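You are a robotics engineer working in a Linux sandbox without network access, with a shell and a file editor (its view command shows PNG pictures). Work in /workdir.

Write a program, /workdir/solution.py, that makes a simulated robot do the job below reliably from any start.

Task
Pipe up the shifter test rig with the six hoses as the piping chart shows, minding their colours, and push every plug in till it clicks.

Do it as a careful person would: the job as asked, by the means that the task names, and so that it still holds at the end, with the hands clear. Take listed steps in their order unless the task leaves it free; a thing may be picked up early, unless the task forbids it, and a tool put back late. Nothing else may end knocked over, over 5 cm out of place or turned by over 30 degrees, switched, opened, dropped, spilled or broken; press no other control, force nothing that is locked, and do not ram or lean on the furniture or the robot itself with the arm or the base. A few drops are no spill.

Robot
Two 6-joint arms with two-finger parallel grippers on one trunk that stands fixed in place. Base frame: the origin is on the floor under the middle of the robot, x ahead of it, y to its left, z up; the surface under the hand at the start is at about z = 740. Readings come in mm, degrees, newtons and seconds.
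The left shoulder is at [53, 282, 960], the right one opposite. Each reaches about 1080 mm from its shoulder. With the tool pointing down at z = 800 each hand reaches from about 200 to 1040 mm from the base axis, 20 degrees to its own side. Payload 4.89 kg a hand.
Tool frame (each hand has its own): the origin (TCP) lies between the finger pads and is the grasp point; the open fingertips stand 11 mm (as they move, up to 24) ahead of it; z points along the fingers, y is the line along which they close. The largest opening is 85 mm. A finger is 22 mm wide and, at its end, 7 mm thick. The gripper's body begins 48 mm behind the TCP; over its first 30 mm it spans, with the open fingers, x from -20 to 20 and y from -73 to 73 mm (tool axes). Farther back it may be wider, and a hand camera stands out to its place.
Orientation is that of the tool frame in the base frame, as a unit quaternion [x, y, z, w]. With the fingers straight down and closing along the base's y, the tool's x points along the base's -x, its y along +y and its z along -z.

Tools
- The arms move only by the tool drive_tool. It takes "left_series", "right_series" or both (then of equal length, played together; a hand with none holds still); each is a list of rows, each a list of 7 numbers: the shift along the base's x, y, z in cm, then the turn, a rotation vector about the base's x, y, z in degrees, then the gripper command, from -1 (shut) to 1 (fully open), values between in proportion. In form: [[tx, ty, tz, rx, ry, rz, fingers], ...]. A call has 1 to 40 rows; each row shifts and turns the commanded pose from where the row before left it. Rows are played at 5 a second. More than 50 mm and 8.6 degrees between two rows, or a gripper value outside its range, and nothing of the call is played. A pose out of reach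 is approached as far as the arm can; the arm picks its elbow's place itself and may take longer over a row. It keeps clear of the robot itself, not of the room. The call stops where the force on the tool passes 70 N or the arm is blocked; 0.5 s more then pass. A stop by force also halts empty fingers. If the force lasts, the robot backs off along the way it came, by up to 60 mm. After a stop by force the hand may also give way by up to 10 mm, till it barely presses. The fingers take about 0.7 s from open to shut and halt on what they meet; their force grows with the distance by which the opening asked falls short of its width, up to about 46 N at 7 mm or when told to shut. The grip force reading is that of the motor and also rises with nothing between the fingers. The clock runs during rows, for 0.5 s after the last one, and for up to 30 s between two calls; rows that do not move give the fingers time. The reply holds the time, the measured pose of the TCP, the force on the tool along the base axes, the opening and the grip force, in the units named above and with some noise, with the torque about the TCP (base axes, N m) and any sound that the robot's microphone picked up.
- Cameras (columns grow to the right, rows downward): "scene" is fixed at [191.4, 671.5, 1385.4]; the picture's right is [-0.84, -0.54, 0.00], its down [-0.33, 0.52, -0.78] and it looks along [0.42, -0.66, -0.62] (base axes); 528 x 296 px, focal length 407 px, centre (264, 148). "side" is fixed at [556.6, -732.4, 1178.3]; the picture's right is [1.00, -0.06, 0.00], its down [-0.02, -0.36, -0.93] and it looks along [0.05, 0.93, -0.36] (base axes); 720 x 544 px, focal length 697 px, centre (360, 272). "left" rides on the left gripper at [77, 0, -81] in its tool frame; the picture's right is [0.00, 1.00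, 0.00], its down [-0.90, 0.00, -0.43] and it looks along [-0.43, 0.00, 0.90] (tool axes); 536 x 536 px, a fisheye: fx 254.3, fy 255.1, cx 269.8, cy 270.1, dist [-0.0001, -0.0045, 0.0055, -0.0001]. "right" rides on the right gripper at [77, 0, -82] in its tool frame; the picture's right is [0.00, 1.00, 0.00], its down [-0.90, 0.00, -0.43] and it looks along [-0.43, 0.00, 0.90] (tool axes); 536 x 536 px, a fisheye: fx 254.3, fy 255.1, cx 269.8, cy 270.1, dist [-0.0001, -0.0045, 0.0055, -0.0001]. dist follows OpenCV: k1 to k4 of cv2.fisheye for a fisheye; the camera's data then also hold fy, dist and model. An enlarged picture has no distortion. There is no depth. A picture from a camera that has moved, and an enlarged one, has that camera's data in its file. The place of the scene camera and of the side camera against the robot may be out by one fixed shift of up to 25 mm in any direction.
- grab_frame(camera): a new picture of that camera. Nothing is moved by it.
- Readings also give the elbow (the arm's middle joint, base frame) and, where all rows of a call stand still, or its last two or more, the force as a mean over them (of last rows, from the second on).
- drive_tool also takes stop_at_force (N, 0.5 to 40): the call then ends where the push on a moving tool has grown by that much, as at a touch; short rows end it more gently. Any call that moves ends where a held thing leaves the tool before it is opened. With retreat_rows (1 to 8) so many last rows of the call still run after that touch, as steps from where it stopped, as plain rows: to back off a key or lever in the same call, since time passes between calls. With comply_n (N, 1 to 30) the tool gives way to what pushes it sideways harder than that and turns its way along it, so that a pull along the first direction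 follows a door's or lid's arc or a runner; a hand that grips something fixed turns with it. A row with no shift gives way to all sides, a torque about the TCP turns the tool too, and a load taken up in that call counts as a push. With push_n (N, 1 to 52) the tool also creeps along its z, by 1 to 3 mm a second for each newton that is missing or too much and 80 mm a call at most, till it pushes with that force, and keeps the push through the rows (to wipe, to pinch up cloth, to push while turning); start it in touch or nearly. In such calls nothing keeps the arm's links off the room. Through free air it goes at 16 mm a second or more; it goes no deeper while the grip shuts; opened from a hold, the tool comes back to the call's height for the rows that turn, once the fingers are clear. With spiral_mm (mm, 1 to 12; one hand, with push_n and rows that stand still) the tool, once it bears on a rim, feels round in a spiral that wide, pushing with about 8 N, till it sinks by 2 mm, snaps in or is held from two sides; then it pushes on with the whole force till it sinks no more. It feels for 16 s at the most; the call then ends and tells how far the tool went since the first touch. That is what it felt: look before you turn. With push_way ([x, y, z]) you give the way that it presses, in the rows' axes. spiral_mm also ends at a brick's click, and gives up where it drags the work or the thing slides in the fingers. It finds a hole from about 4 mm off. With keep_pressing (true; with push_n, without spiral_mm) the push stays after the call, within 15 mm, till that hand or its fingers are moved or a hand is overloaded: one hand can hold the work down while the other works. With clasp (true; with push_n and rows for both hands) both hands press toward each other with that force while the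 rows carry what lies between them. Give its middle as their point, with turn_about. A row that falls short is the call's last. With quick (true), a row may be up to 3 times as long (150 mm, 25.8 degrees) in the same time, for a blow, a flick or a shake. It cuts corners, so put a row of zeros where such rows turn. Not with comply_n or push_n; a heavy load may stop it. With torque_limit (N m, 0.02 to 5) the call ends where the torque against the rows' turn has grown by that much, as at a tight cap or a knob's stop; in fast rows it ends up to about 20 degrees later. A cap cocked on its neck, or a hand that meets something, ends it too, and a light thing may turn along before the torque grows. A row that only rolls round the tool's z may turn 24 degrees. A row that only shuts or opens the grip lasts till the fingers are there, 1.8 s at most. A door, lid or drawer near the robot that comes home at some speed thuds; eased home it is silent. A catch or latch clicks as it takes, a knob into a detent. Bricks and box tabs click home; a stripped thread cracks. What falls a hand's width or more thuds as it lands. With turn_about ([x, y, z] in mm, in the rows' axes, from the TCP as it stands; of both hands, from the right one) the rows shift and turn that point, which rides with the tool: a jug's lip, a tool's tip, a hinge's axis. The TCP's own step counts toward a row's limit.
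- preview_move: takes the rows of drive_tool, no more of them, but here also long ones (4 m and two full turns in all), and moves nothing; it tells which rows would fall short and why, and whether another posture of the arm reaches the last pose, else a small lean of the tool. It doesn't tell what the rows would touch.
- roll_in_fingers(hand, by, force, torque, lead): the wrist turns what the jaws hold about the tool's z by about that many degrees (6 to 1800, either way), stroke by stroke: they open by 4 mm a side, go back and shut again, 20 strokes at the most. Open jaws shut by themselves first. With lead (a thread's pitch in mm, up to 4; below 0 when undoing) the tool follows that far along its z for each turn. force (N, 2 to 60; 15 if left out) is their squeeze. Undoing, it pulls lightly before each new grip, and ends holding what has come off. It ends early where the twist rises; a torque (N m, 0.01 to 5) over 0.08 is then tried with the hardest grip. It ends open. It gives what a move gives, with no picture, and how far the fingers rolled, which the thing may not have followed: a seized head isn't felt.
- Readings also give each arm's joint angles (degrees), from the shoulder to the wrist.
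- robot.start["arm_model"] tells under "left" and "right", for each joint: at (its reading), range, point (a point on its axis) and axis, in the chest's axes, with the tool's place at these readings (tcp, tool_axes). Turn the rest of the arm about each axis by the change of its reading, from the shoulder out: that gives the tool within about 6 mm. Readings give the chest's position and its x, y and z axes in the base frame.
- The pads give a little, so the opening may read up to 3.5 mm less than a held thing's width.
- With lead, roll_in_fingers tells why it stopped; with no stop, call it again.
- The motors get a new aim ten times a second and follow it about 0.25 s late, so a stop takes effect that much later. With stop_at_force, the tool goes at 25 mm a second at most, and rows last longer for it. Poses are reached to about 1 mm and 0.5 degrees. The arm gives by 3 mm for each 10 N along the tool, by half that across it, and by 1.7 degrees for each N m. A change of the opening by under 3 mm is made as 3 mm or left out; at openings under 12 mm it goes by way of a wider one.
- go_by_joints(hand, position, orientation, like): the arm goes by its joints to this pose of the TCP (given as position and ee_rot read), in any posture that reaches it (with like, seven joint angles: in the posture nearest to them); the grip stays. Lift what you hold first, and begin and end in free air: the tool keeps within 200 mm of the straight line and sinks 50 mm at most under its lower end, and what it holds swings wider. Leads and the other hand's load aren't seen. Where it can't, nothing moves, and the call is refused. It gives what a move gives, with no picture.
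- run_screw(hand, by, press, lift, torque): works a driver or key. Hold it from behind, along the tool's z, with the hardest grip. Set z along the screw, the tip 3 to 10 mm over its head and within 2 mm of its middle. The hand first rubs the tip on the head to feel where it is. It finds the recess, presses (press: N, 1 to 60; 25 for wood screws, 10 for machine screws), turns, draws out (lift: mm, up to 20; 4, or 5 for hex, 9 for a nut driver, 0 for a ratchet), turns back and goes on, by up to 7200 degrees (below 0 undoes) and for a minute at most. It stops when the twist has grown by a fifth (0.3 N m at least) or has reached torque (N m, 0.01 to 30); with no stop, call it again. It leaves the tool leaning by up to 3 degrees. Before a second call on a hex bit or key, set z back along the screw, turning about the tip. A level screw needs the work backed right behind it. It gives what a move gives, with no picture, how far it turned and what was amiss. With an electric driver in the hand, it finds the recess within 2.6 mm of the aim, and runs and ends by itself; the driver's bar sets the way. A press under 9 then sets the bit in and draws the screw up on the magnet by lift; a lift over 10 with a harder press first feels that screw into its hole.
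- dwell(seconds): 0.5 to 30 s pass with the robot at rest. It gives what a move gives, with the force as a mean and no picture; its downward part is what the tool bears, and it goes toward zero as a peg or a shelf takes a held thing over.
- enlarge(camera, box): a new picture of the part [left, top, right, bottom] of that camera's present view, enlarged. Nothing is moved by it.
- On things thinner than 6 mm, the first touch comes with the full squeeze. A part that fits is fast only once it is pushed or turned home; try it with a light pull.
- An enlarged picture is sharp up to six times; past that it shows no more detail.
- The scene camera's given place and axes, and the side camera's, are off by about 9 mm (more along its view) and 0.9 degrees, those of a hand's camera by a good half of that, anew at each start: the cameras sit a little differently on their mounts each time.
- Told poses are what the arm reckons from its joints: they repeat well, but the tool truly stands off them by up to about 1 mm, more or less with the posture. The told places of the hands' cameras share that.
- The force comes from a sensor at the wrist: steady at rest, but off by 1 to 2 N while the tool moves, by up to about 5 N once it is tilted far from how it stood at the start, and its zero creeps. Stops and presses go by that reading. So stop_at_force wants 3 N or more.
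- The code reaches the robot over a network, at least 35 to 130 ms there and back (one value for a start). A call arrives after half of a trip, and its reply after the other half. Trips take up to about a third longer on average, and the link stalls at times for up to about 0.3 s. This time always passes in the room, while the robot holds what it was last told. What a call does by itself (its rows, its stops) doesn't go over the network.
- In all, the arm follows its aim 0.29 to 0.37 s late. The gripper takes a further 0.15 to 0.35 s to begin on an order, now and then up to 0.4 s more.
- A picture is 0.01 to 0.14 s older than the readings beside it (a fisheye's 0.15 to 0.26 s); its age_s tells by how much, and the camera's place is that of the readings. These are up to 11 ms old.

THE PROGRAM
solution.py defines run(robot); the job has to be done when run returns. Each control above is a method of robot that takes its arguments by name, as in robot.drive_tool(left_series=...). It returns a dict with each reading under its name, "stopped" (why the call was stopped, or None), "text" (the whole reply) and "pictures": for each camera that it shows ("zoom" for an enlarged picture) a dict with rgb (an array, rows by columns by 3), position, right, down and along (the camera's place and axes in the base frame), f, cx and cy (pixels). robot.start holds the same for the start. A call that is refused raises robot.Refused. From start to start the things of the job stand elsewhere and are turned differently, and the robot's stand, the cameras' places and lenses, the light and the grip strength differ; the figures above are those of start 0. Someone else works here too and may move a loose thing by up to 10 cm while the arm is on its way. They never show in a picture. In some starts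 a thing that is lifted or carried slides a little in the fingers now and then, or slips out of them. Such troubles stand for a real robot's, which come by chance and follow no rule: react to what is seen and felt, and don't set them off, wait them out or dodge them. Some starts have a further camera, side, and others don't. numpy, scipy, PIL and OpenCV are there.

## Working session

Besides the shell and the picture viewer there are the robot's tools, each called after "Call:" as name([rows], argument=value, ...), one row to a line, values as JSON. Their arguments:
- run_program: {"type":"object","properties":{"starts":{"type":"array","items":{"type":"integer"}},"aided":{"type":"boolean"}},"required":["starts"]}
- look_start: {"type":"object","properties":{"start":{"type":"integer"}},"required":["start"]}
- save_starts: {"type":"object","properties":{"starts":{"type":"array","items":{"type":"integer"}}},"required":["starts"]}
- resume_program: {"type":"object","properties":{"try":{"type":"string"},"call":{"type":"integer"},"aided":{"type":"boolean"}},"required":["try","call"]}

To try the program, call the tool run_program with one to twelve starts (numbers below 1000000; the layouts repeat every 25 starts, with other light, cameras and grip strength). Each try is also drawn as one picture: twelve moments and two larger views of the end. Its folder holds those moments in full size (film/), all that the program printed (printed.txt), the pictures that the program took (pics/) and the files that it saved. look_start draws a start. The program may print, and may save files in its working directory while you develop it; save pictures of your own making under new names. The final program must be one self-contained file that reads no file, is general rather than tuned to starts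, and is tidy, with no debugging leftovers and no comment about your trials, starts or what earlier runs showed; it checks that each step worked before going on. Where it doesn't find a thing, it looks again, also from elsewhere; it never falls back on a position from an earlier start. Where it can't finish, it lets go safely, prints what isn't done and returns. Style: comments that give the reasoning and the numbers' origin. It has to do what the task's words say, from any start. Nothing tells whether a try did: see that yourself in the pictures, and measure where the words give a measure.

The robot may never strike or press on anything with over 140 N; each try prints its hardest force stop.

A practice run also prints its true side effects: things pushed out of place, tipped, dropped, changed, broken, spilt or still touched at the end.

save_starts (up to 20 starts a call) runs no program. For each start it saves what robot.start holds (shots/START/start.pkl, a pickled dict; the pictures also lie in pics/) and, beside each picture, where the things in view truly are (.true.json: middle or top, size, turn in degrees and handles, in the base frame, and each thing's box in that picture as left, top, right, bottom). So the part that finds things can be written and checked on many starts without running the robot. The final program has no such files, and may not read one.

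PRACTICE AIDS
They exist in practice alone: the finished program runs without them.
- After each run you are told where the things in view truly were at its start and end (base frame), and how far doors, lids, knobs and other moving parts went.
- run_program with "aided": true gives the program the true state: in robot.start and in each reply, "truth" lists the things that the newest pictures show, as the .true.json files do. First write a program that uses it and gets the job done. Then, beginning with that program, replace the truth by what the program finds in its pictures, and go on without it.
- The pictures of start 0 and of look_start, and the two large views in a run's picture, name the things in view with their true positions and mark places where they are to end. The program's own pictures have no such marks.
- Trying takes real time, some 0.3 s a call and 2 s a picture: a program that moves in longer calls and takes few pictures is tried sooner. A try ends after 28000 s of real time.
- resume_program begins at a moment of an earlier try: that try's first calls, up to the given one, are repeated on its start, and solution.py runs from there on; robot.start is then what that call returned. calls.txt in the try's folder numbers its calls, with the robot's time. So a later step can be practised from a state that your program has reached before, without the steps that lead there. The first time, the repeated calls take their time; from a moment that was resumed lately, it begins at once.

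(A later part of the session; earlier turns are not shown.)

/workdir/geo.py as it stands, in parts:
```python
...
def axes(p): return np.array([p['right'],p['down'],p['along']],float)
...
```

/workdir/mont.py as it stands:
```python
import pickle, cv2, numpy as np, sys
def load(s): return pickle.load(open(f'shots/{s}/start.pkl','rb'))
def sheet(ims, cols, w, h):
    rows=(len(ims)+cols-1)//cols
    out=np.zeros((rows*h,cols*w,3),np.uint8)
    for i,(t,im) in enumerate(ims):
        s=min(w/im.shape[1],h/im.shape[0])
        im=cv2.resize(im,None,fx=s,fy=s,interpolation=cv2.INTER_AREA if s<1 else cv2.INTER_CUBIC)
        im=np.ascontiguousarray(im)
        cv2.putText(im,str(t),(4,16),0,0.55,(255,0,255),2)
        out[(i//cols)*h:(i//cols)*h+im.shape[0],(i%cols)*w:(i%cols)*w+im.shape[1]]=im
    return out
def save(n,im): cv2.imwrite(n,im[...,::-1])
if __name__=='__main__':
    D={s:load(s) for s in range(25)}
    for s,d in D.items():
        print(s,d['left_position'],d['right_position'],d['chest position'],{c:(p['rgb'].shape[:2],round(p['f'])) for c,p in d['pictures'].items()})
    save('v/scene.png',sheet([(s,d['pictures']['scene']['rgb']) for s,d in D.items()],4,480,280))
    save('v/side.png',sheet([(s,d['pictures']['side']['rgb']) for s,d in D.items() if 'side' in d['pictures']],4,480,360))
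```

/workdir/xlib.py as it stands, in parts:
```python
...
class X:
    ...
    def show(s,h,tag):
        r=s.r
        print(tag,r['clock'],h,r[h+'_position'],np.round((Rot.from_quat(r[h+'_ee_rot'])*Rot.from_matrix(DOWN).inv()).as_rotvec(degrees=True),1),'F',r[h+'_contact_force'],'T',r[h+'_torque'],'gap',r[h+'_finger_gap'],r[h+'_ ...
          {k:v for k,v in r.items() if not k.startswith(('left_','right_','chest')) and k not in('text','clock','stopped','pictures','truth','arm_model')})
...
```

View /workdir/v/a.png

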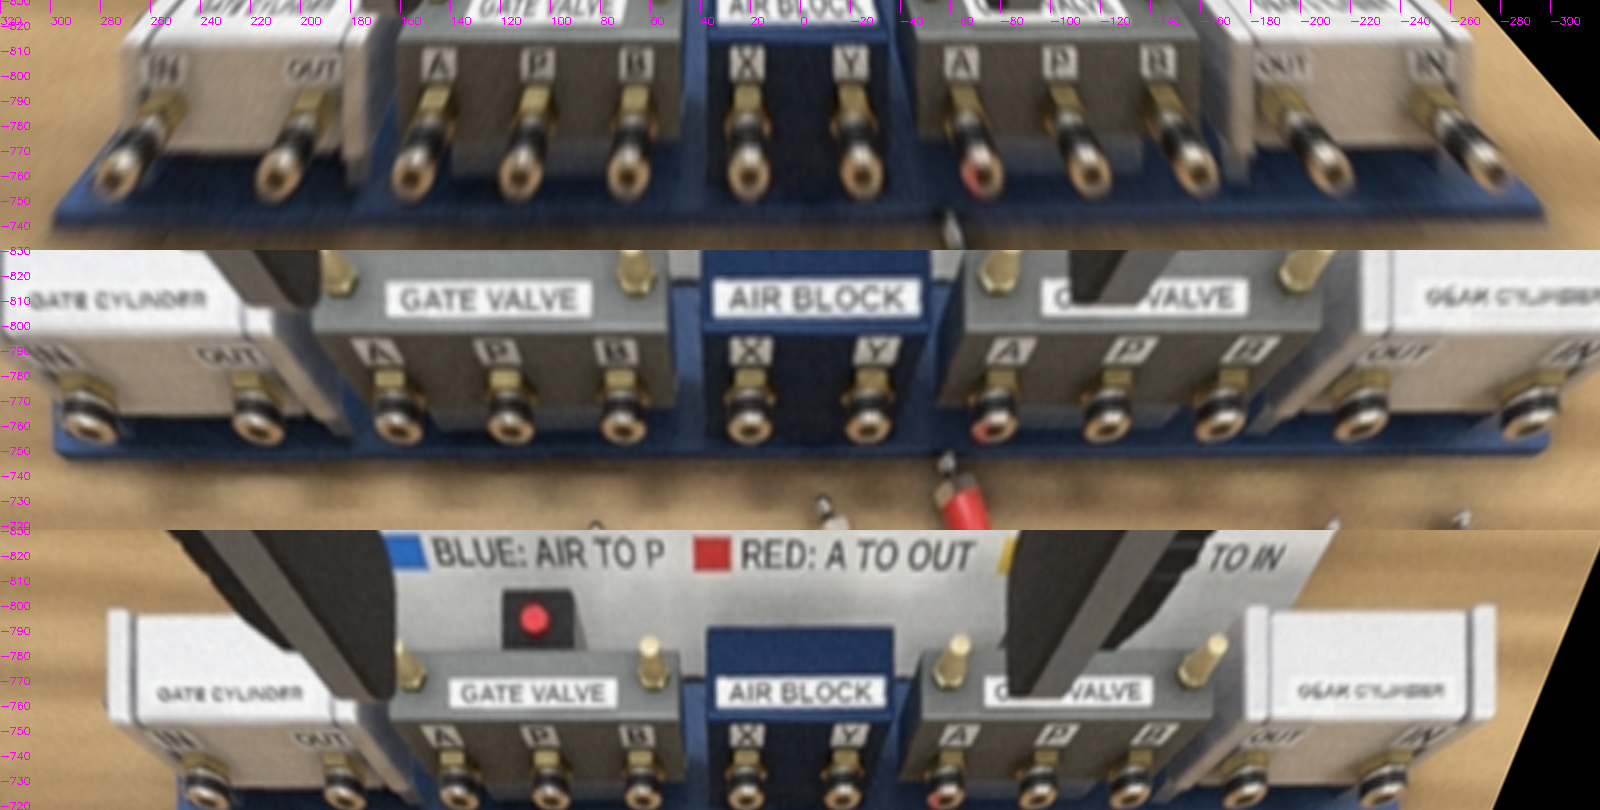

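```bash
cd /workdir; mkdir -p src; cat > src/a_base.py <<'E'
"""Pipe up the shifter test rig: six hoses, twelve push-in plugs.

Lengths are in mm, angles in degrees and forces in N, in the robot's base frame unless said otherwise.
"""
import cv2
import numpy as np
from scipy import ndimage
from scipy.optimize import least_squares
from scipy.spatial.transform import Rotation

UP = np.array([0.0, 0.0, 1.0])
TABLE_GUESS = 740.0            # from the robot's description; each hand then feels for the true height

# The rig, measured in enlarged pictures. A port is named by its offset from the rig's middle (to the left is +).
PORTS = {"gate cylinder IN": 256, "gate cylinder OUT": 196, "gate valve A": 146, "gate valve P": 106,
         "gate valve B": 66, "air block X": 21, "air block Y": -21, "gear valve A": -66, "gear valve P": -106,
         "gear valve B": -146, "gear cylinder OUT": -196, "gear cylinder IN": -256}
PORT_HEIGHT = 44.0             # of the bores' axes over the table
BORE_RADIUS = 3.5
PLATE_FRONT = 11.0             # the base plate begins this far behind the ports' faces

# A plug, along its axis from the end where the hose enters: a coloured taper and barrel, a hex nut, a nipple.
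TAPER, BARREL_END, NUT_END, PLUG_LENGTH = 6.0, 26.0, 33.0, 45.0
REAR_RADIUS, BARREL_RADIUS = 4.2, 7.1
PLUG_REST = 7.4                # height of the axis of a plug that lies on the table
HOSE_RADIUS = 2.25

# The gripper, from the robot's description.
PAD_WIDTH, FINGER_THICKNESS, FINGER_REACH, FULL_GAP = 22.0, 7.0, 24.0, 85.0
TOOL_DOWN = Rotation.from_matrix([[-1, 0, 0], [0, 1, 0], [0, 0, -1]])


def unit(v):
    return v / np.linalg.norm(v, axis=-1, keepdims=True)


def heading(yaw, rise=0.0):
    """The unit vector that points yaw degrees left of straight ahead and rise degrees upward."""
    yaw, rise = np.radians(yaw), np.radians(rise)
    return np.array([np.cos(yaw) * np.cos(rise), np.sin(yaw) * np.cos(rise), np.sin(rise)])


def wrap(angle):
    return (angle + 180.0) % 360.0 - 180.0


def tool_turn(yaw=0.0, lean=0.0):
    """Fingers down and closing across the heading yaw; lean swings their tips forward along that heading."""
    return Rotation.from_euler("ZY", [yaw, -lean], degrees=True) * TOOL_DOWN


def ramp(x, low, high):
    """0 at low, 1 at high, linear between."""
    return np.clip((x - low) / (high - low), 0.0, 1.0)


class View:
    """A picture with its camera. mount is the camera's error: a turn (radians) and a shift, in its own axes."""

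    def __init__(self, picture, mount=None):
        self.picture = picture
        self.rgb = picture["rgb"]
        self.axes = np.array([picture["right"], picture["down"], picture["along"]], float)
        self.position = np.array(picture["position"], float)
        if mount is not None:
            self.position = self.position + mount[3:] @ self.axes
            self.axes = Rotation.from_rotvec(mount[:3]).as_matrix().T @ self.axes
        self.focal = np.array([picture["f"], picture.get("fy", picture["f"])], float)
        self.centre = np.array([picture["cx"], picture["cy"]], float)
        self.fisheye = picture.get("model") == "fisheye"

    def _stretch(self, angle):
        return np.polyval(np.r_[self.picture["dist"][::-1], 1.0], angle * angle)

    def project(self, points):
        local = (np.asarray(points, float) - self.position) @ self.axes.T
        if self.fisheye:
            radius = np.hypot(local[..., 0], local[..., 1]) + 1e-9
            angle = np.arctan2(radius, local[..., 2])
            scale = angle * self._stretch(angle) / radius
        else:
            scale = 1.0 / np.maximum(local[..., 2], 1e-3)
        return local[..., :2] * scale[..., None] * self.focal + self.centre

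    def rays(self, pixels):
        flat = (np.asarray(pixels, float) - self.centre) / self.focal
        depth = np.ones(flat.shape[:-1])
        if self.fisheye:
            radius = np.linalg.norm(flat, axis=-1) + 1e-9
            angle = radius / self._stretch(radius / self._stretch(radius))
            flat, depth = flat * (np.sin(angle) / radius)[..., None], np.cos(angle)
        return unit(np.concatenate([flat, depth[..., None]], axis=-1)) @ self.axes

    def on_plane(self, pixels, point, normal=UP):
        rays = self.rays(pixels)
        return self.position + rays * (((point - self.position) @ normal) / (rays @ normal))[..., None]

    def shows(self, points, margin=0.0):
        pixels = self.project(points)
        inside = np.all((pixels >= margin) & (pixels <= np.array(self.rgb.shape[1::-1]) - 1 - margin), axis=-1)
        if self.fisheye:       # its corners are black beyond about 290 px
            inside &= np.linalg.norm(pixels - self.centre, axis=-1) < 280 - margin
        return inside

    def sample(self, image, points):
        """The values of an image of this view at points in the room, 0 outside it."""
        return sample(image, self.project(points))


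def sample(image, pixels):
    """Bilinear samples of an image at an array of (column, row) positions of any shape, 0 outside it."""
    flat = np.asarray(pixels, np.float32).reshape(-1, 2)
    count = len(flat)
    flat = np.concatenate([flat, np.zeros((-count % 1024, 2), np.float32)]).reshape(-1, 1024, 2)
    values = cv2.remap(image, flat, None, cv2.INTER_LINEAR, borderMode=cv2.BORDER_CONSTANT)
    return values.reshape(-1, *image.shape[2:])[:count].reshape(*np.shape(pixels)[:-1], *image.shape[2:])


def grid(origin, first, second, a, b):
    """Points origin + a * first + b * second; a runs along the columns, b along the rows."""
    return origin + np.asarray(a)[None, :, None] * first + np.asarray(b)[:, None, None] * second


def log_colours(rgb):
    """Brightness, red against green and blue against green, as logarithms: light and colour cast only add to them."""
    red, green, blue = np.moveaxis(np.log(cv2.GaussianBlur(rgb.astype(np.float32), (0, 0), 0.7) + 6.0), -1, 0)
    return np.stack([(red + green) / 2, red - green, blue - green], axis=-1)


def table_colour(colours):
    """The log colour of the wood: the commonest one among the pixels that are neither black nor grey or blue."""
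    pixels = colours[::3, ::3].reshape(-1, 3)
    pixels = pixels[(pixels[:, 0] > np.log(50)) & (pixels[:, 2] - pixels[:, 1] < -0.25)]
    if len(pixels) < 50:
        return np.array([np.log(170), 0.22, -0.42], np.float32)
    middle = np.median(pixels, axis=0)
    for _ in range(3):
        near = np.linalg.norm(pixels[:, 1:] - middle[1:], axis=1)
        middle = np.median(pixels[near <= max(0.15, np.percentile(near, 10))], axis=0)
    return middle


class Hand:
    """One arm with its gripper and camera. It keeps the commanded pose, since rows are steps from that."""

    def __init__(self, robot, side):
        self.robot, self.side = robot, side
        self.sign = 1 if side == "left" else -1
        self.mount = np.zeros(6)
        self.table = TABLE_GUESS
        self.opening = FULL_GAP
        self.heard = ""
        self._read(robot.start)
        self.aim, self.aim_turn = self.position, self.turn
        self._note_camera(robot.start["pictures"][side])

    def _read(self, reply):
        self.position = np.array(reply[self.side + "_position"], float)
        self.turn = Rotation.from_quat(reply[self.side + "_ee_rot"])
        self.force = np.array(reply.get(self.side + "_mean force", reply[self.side + "_contact_force"]), float)
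        self.gap = reply[self.side + "_finger_gap"]
        self.stopped = reply["stopped"]
        self.heard = str(reply.get("heard", ""))

    def _note_camera(self, picture):
        """Keep the fisheye's data and its told place in the tool's frame, to foresee what it will show."""
        view = View(picture)
        self.lens = picture
        self.camera_offset = self.turn.inv().apply(view.position - self.position)
        self.camera_axes = self.turn.inv().apply(view.axes)

    def view_from(self, position, turn):
        right, down, along = turn.apply(self.camera_axes)
        place = position + turn.apply(self.camera_offset)
        return View(dict(self.lens, position=place, right=right, down=down, along=along), self.mount)

    def drive(self, rows, **options):
        """Play rows of (shift in mm, turn in degrees) at the present opening."""
        fingers = 2.0 * self.opening / FULL_GAP - 1.0
        for first in range(0, len(rows), 40):
            part = rows[first:first + 40]
            series = [[*map(float, np.divide(shift, 10.0)), *map(float, turn), float(fingers)] for shift, turn in part]
            self._read(self.robot.drive_tool(**{self.side + "_series": series}, **options))
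            if self.stopped or "push_n" in options:
                self.aim, self.aim_turn = self.position, self.turn
                return
            for shift, turn in part:
                self.aim = self.aim + shift
                self.aim_turn = Rotation.from_rotvec(turn, degrees=True) * self.aim_turn

    def follow(self, poses, step=40.0, rest=2, **options):
        """Go along straight lines through (position, turn) poses; rest rows let the lagging arm come to a stand."""
        rows, position, turn = [], self.aim, self.aim_turn
        for next_position, next_turn in poses:
            next_turn = turn if next_turn is None else next_turn
            shift, swing = np.asarray(next_position, float) - position, (next_turn * turn.inv()).as_rotvec(degrees=True)
            count = int(np.ceil(max(np.linalg.norm(shift) / step, np.linalg.norm(swing) / 8.0, 1e-3)))
            rows += [(shift / count, swing / count)] * count
            position, turn = position + shift, next_turn
        self.drive(rows + [(np.zeros(3), np.zeros(3))] * rest, **options)

    def go(self, position, turn=None, **options):
        self.follow([(position, turn)], **options)

    def shift(self, offset, **options):
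        self.go(self.aim + offset, **options)

    def set_opening(self, opening):
        self.opening = opening
        self.drive([(np.zeros(3), np.zeros(3))] * 2)

    def look(self):
        return View(self.robot.grab_frame(camera=self.side)["pictures"][self.side], self.mount)

    def look_at(self, points, margin=8.0):
        """An enlarged picture that just holds these points; boxes under 90 px (six times) would show no more."""
        pixels = self.view_from(self.position, self.turn).project(np.reshape(points, (-1, 3)))
        low, high = pixels.min(axis=0), pixels.max(axis=0)
        size = self.lens["rgb"].shape[0]
        half = np.clip((high - low).max() / 2 + margin, 45.0, 190.0)
        middle = np.clip((low + high) / 2, half, size - half)
        box = [int(round(v)) for v in (*(middle - half), *(middle + half))]
        return View(self.robot.enlarge(camera=self.side, box=box)["pictures"]["zoom"], self.mount)

E
cat > src/b_rig.py <<'E'

class Rig:
    """The rig's place: the middle of the row of port faces, and the heading along which plugs go in."""

    def __init__(self, middle, yaw):
        self.middle, self.yaw = np.array(middle, float), yaw
        self.inward, self.left = heading(yaw), heading(yaw + 90)

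    def port(self, offset):
        return self.middle + offset * self.left

    def local(self, points):
        """(depth behind the ports' faces, offset to the left) of points in the room."""
        return (np.asarray(points) - self.middle) @ np.array([self.inward, self.left]).T


def find_rig(views, table):
    """The rig's rough place and a score from 0 to 1, by how well a sparse colour model of it fits the views."""
    def patch(depths, offsets, heights):
        offsets = np.concatenate([offsets, np.negative(offsets)])
        return np.array([(d, o, h) for d in depths for o in offsets for h in heights], float)

    # (kind of surface, points as depth, offset and height over the table)
    model = [(0, patch([-4], np.arange(20, 300, 40), [0])),                # wood in front of the plate
             (0, patch([20, 40], [314], [0])),                             # and beyond its ends
             (1, patch([15], np.arange(30, 300, 32), [6])),                # the dark blue plate
             (1, patch([17], [0, 30], [25, 35])),                          # the air block
             (2, patch([28, 55], [186, 226, 266], [68])),                  # the cylinders' white tops
             (3, patch([17], [56, 86, 126, 156], [36, 50]))]               # the valves' dark faces
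    kinds = []
    for view in views:
        colours = log_colours(view.rgb)
        light, red, blue = np.moveaxis(colours - table_colour(colours), -1, 0)
        cool = blue - red
        surfaces = [ramp(abs(cool), 0.3, 0.15) * ramp(light, -0.9, -0.6), ramp(cool, 0.7, 1.1) * ramp(light, -0.3, -0.6),
                    ramp(cool, 0.2, 0.4) * ramp(light, -0.15, 0.05), ramp(light, -0.3, -0.55) * ramp(cool, 1.1, 0.8)]
        kinds.append([cv2.GaussianBlur(s.astype(np.float32), (0, 0), 1.0) for s in surfaces])

    def best_of(xs, ys, yaws):
        places = grid(table * UP, heading(0), heading(90), xs, ys).reshape(-1, 1, 3)
        results = []
        for yaw in yaws:
            frame = np.array([heading(yaw), heading(yaw + 90), UP])
            score = sum(np.mean([view.sample(maps[kind], places + points @ frame) for view, maps in zip(views, kinds)],
                                axis=(0, 2)) for kind, points in model) / len(model)
            results.append((score.max(), *places[score.argmax(), 0, :2], yaw))
        return max(results)

    score, x, y, yaw = best_of(np.arange(600, 1000, 8.0), np.arange(-240, 280, 12.0), np.arange(-21, 22, 3.0))
    score, x, y, yaw = best_of(x + np.arange(-12, 13, 2.0), y + np.arange(-18, 19, 3.0), yaw + np.arange(-3, 3.1, 0.5))
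    return Rig([x, y, table + PORT_HEIGHT], yaw), score


BORE_STEP = 0.2                # mm for each pixel of the rectified port faces


def bore_response(view, rig, offset, reach):
    """How much each place within reach of a port's expected middle looks like a dark bore in a bright ring."""
    span = np.arange(-7.0, 7.01, BORE_STEP)
    radius = np.hypot(*np.meshgrid(span, span))
    ring, bore = (radius > BORE_RADIUS + 0.3) & (radius < 5.8), radius < BORE_RADIUS - 0.2
    kernel = (ring / ring.sum() - bore / bore.sum()).astype(np.float32)
    span = np.arange(-7.0 - reach, 7.01 + reach, BORE_STEP)
    face = view.sample(view.rgb, grid(rig.port(offset), rig.left, UP, span, span)).max(axis=-1).astype(np.float32)
    return cv2.matchTemplate(np.log(face + 15.0), kernel, cv2.TM_CCORR)


def find_bores(view, rig, reach):
    """[(port's offset, pixel)] of the bores in a view. All are first matched together, which no stray spot can mimic."""
    offsets = [o for o in PORTS.values() if view.shows(rig.port(o), 15.0)
               and unit(rig.port(o) - view.position) @ rig.inward > 0.4]
    if not offsets:
        return []
    responses = [bore_response(view, rig, o, reach) for o in offsets]
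    slack = int(min(reach, 3.0) / BORE_STEP)
    together = sum(ndimage.maximum_filter(r, slack) + r for r in responses)
    row, column = np.unravel_index(together.argmax(), together.shape)
    rows, columns = np.indices(together.shape)
    found = []
    for offset, response in zip(offsets, responses):
        near = np.where(np.hypot(rows - row, columns - column) <= slack, response, -1.0)
        r, c = np.unravel_index(near.argmax(), near.shape)
        if near[r, c] > 0.25:
            point = rig.port(offset + c * BORE_STEP - reach) + (r * BORE_STEP - reach) * UP
            found.append((offset, view.project(point)))
    return found


def fit_rig_and_mount(sightings, rig, mount):
    """Adjust the rig's place and the camera's mount to [(picture, [(offset, pixel)])]; the ports' height is known.

    Returns both and the median miss in mm.
    """
    def unpack(values):
        return Rig([values[0], values[1], rig.middle[2]], values[2]), values[3:]

    def misses(values):
        new_rig, new_mount = unpack(values)
        parts = []
        for picture, bores in sightings:
            view = View(picture, new_mount)
            points = np.array([new_rig.port(offset) for offset, _ in bores])
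            to_mm = np.linalg.norm(points - view.position, axis=1)[:, None] / view.focal
            parts.append(((view.project(points) - [pixel for _, pixel in bores]) * to_mm).ravel())
        return np.concatenate(parts)

    def cost(values):          # the mount is good to about 0.6 degrees and 5 mm, a sighting to about 0.3 mm
        return np.r_[misses(values) / 0.3, values[3:6] / np.radians(0.6), values[6:] / 5.0]

    start = np.r_[rig.middle[:2], rig.yaw, mount]
    values = least_squares(cost, start, loss="soft_l1", x_scale=[1, 1, 0.2, 0.003, 0.003, 0.003, 1, 1, 1]).x
    return *unpack(values), np.median(np.linalg.norm(misses(values).reshape(-1, 2), axis=1))

E
cat src/a_base.py src/b_rig.py > core.py; cat > t2.py <<'E'
from mont import *
from core import *
import time
ims=[]
for s in range(25):
    d=load(s); V=[View(d['pictures'][h]) for h in('left','right')]
    t=time.time(); rig,sc=find_rig(V,740.); print(s,rig.middle,rig.yaw,round(sc,2),round(time.time()-t,1))
    im=V[0].rgb.copy()
    for o in PORTS.values(): cv2.circle(im,tuple(int(round(v)) for v in V[0].project(rig.port(o))),1,(255,0,255),-1)
    v=int(V[0].project(rig.middle)[1]); ims.append((s,im[v-40:v+40,20:420]))
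save('v/a.png',sheet(ims,4,400,80))
E
python3 t2.py
```

```text
0 [734.  45. 784.] -0.5 0.69 0.5
1 [786.  30. 784.] -0.5 0.68 0.4
2 [788.  48. 784.] 0.5 0.7 0.5
3 [736. -12. 784.] -0.5 0.72 0.5
4 [736.   3. 784.] 0.0 0.67 0.5
5 [834. -60. 784.] 0.5 0.67 0.5
6 [724.   3. 784.] -1.5 0.66 0.5
7 [740.  48. 784.] 0.0 0.69 0.5
8 [736.  -3. 784.] 0.5 0.68 0.5
9 [738.   0. 784.] 0.0 0.6 0.5
10 [736.  -9. 784.] 1.0 0.65 0.5
11 [734.  93. 784.] 0.5 0.66 0.4
12 [830.  -3. 784.] 0.0 0.66 0.4
13 [728.  -6. 784.] 0.5 0.65 0.4
14 [734.   9. 784.] 0.5 0.68 0.5
15 [732.  -3. 784.] -0.5 0.7 0.4
16 [740.  -3. 784.] 1.0 0.7 0.4
17 [830. -48. 784.] -0.5 0.68 0.4
18 [ 786. -102.  784.] -0.5 0.74 0.4
19 [728.  57. 784.] 0.5 0.59 0.5
20 [782. -96. 784.] 0.0 0.73 0.4
21 [788. -54. 784.] 0.5 0.67 0.4
22 [778.  -9. 784.] 0.5 0.63 0.5
23 [784.  48. 784.] 0.5 0.68 0.4
24 [782. -57. 784.] 0.5 0.65 0.5
```

View /workdir/v/a.png

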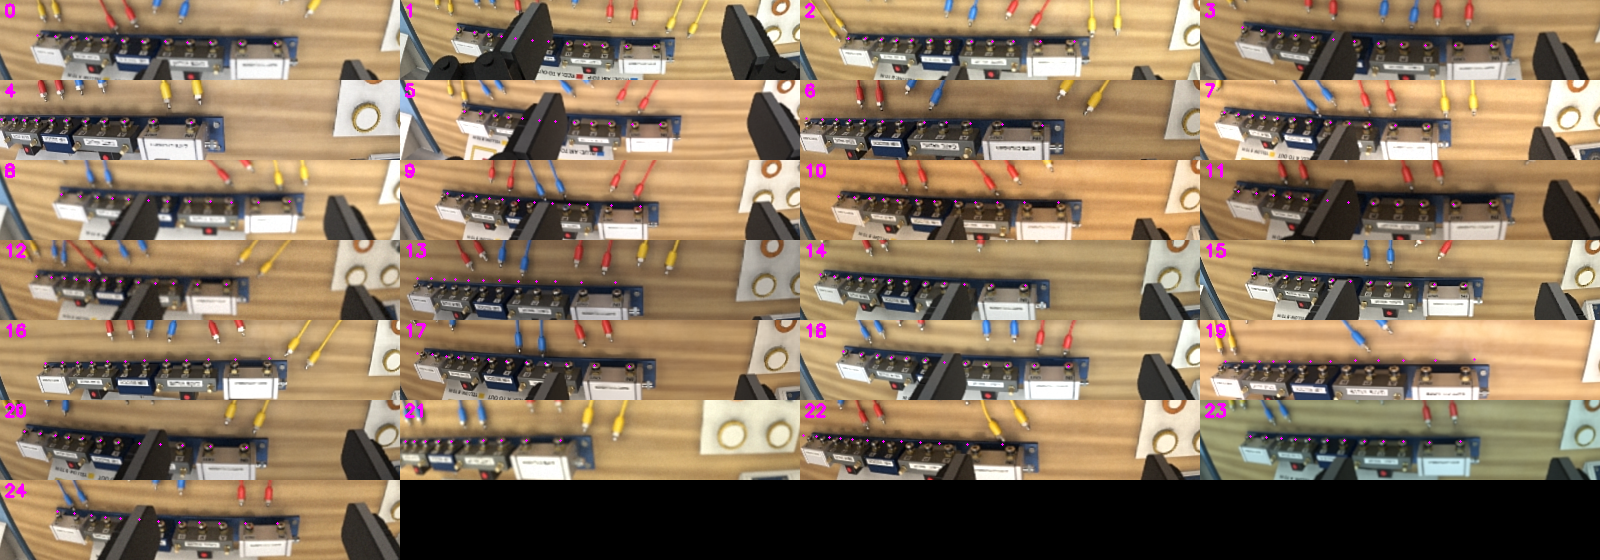

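```bash
cd /workdir; cat > src/x_collect.py <<'E'
import pickle, time
def run(robot):
    hands={s:Hand(robot,s) for s in('left','right')}
    rig0,score=find_rig([View(robot.start['pictures'][s]) for s in hands],TABLE_GUESS)
    out={'truth':robot.start.get('truth')}
    def park(h): h.go([480,h.sign*400,1020],tool_turn(),rest=0)
    park(hands['right'])
    for s,h in hands.items():
        rig=rig0; o=out[s]={}
        h.opening=0
        spot=np.array([rig.middle[0]-370,h.sign*200,h.table+FINGER_REACH+15])
        h.follow([(spot+[0,0,150],tool_turn()),(spot,None)])
        h.shift(-30*UP,step=2,rest=0,stop_at_force=4)
        h.drive([(np.zeros(3),np.zeros(3))]*2)
        print(s,'touch',h.position,h.force)
        h.table=h.position[2]-FINGER_REACH; rig=Rig([*rig.middle[:2],h.table+PORT_HEIGHT],rig.yaw)
        h.shift(100*UP,rest=0); h.opening=FULL_GAP
        sight=[]; mount=np.zeros(6)
        for i,(u,yaw,lean,back,up) in enumerate([(110,0,25,110,140),(110,35,22,70,100),(110,-35,22,70,100),(190,0,15,50,75),(60,0,15,50,75)]):
            u*=h.sign
            h.go(rig.port(u)-back*heading(rig.yaw+yaw)+up*UP,tool_turn(rig.yaw+yaw,lean),rest=3)
            w=130 if i<3 else 95
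            v=h.look_at([rig.port(u-w),rig.port(u+w)])
            b=find_bores(v,rig,16 if i<3 else 6); sight.append((v.picture,b))
            rig,h.mount,miss=fit_rig_and_mount(sight,rig,h.mount)
            print(s,i,len(b),np.round(rig.middle,1),round(rig.yaw,2),np.round(np.degrees(h.mount[:3]),2),np.round(h.mount[3:],1),round(miss,2),np.round(h.position-h.aim,1))
        o.update(sight=sight,mount=h.mount,rig=(rig.middle,rig.yaw),table=h.table)
        c=rig.port(h.sign*160)-150*rig.inward; c[2]=h.table
        h.go(c+77*rig.inward+200*UP,tool_turn(rig.yaw),rest=2)
        o['fish']=h.look().picture
        o['tiles']=[h.look_at(grid(c+a*80*rig.inward+b*120*rig.left,rig.inward,rig.left,[-80,80],[-120,120]),margin=3).picture for a in(-1,1) for b in(-1,1)]
        o['plugs']=[]
        T=robot.start['truth']; T=T['things'] if isinstance(T,dict) else T
        P=[t for t in T if 'plug' in t['name'] and (t['centre'][1]-rig.middle[1])*h.sign>0]
        P=sorted(P,key=lambda t:-abs(t['tilt']-91)+np.random.rand())[:2]+[t for t in P if 'yellow' in t['name']][:1]
        for t in P:
            yaw=t['yaw']+90; yaw=yaw if abs(yaw)<90 else 0; c=np.array(t['centre'])-9*heading(yaw); V=[]
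            for side in(-1,1):
                h.go(c+50*heading(yaw)+side*60*heading(yaw+90)+95*UP,tool_turn(yaw),rest=2)
                V.append(h.look_at(grid(c,heading(yaw),heading(yaw+90),[-45,45],[-40,40])).picture)
            o['plugs'].append((t,V))
        h.shift(80*UP,rest=0); park(h)
    pickle.dump(out,open('data.pkl','wb'))
E
cat src/a_base.py src/b_rig.py src/x_collect.py > solution.py
```

```text
(no output)
```

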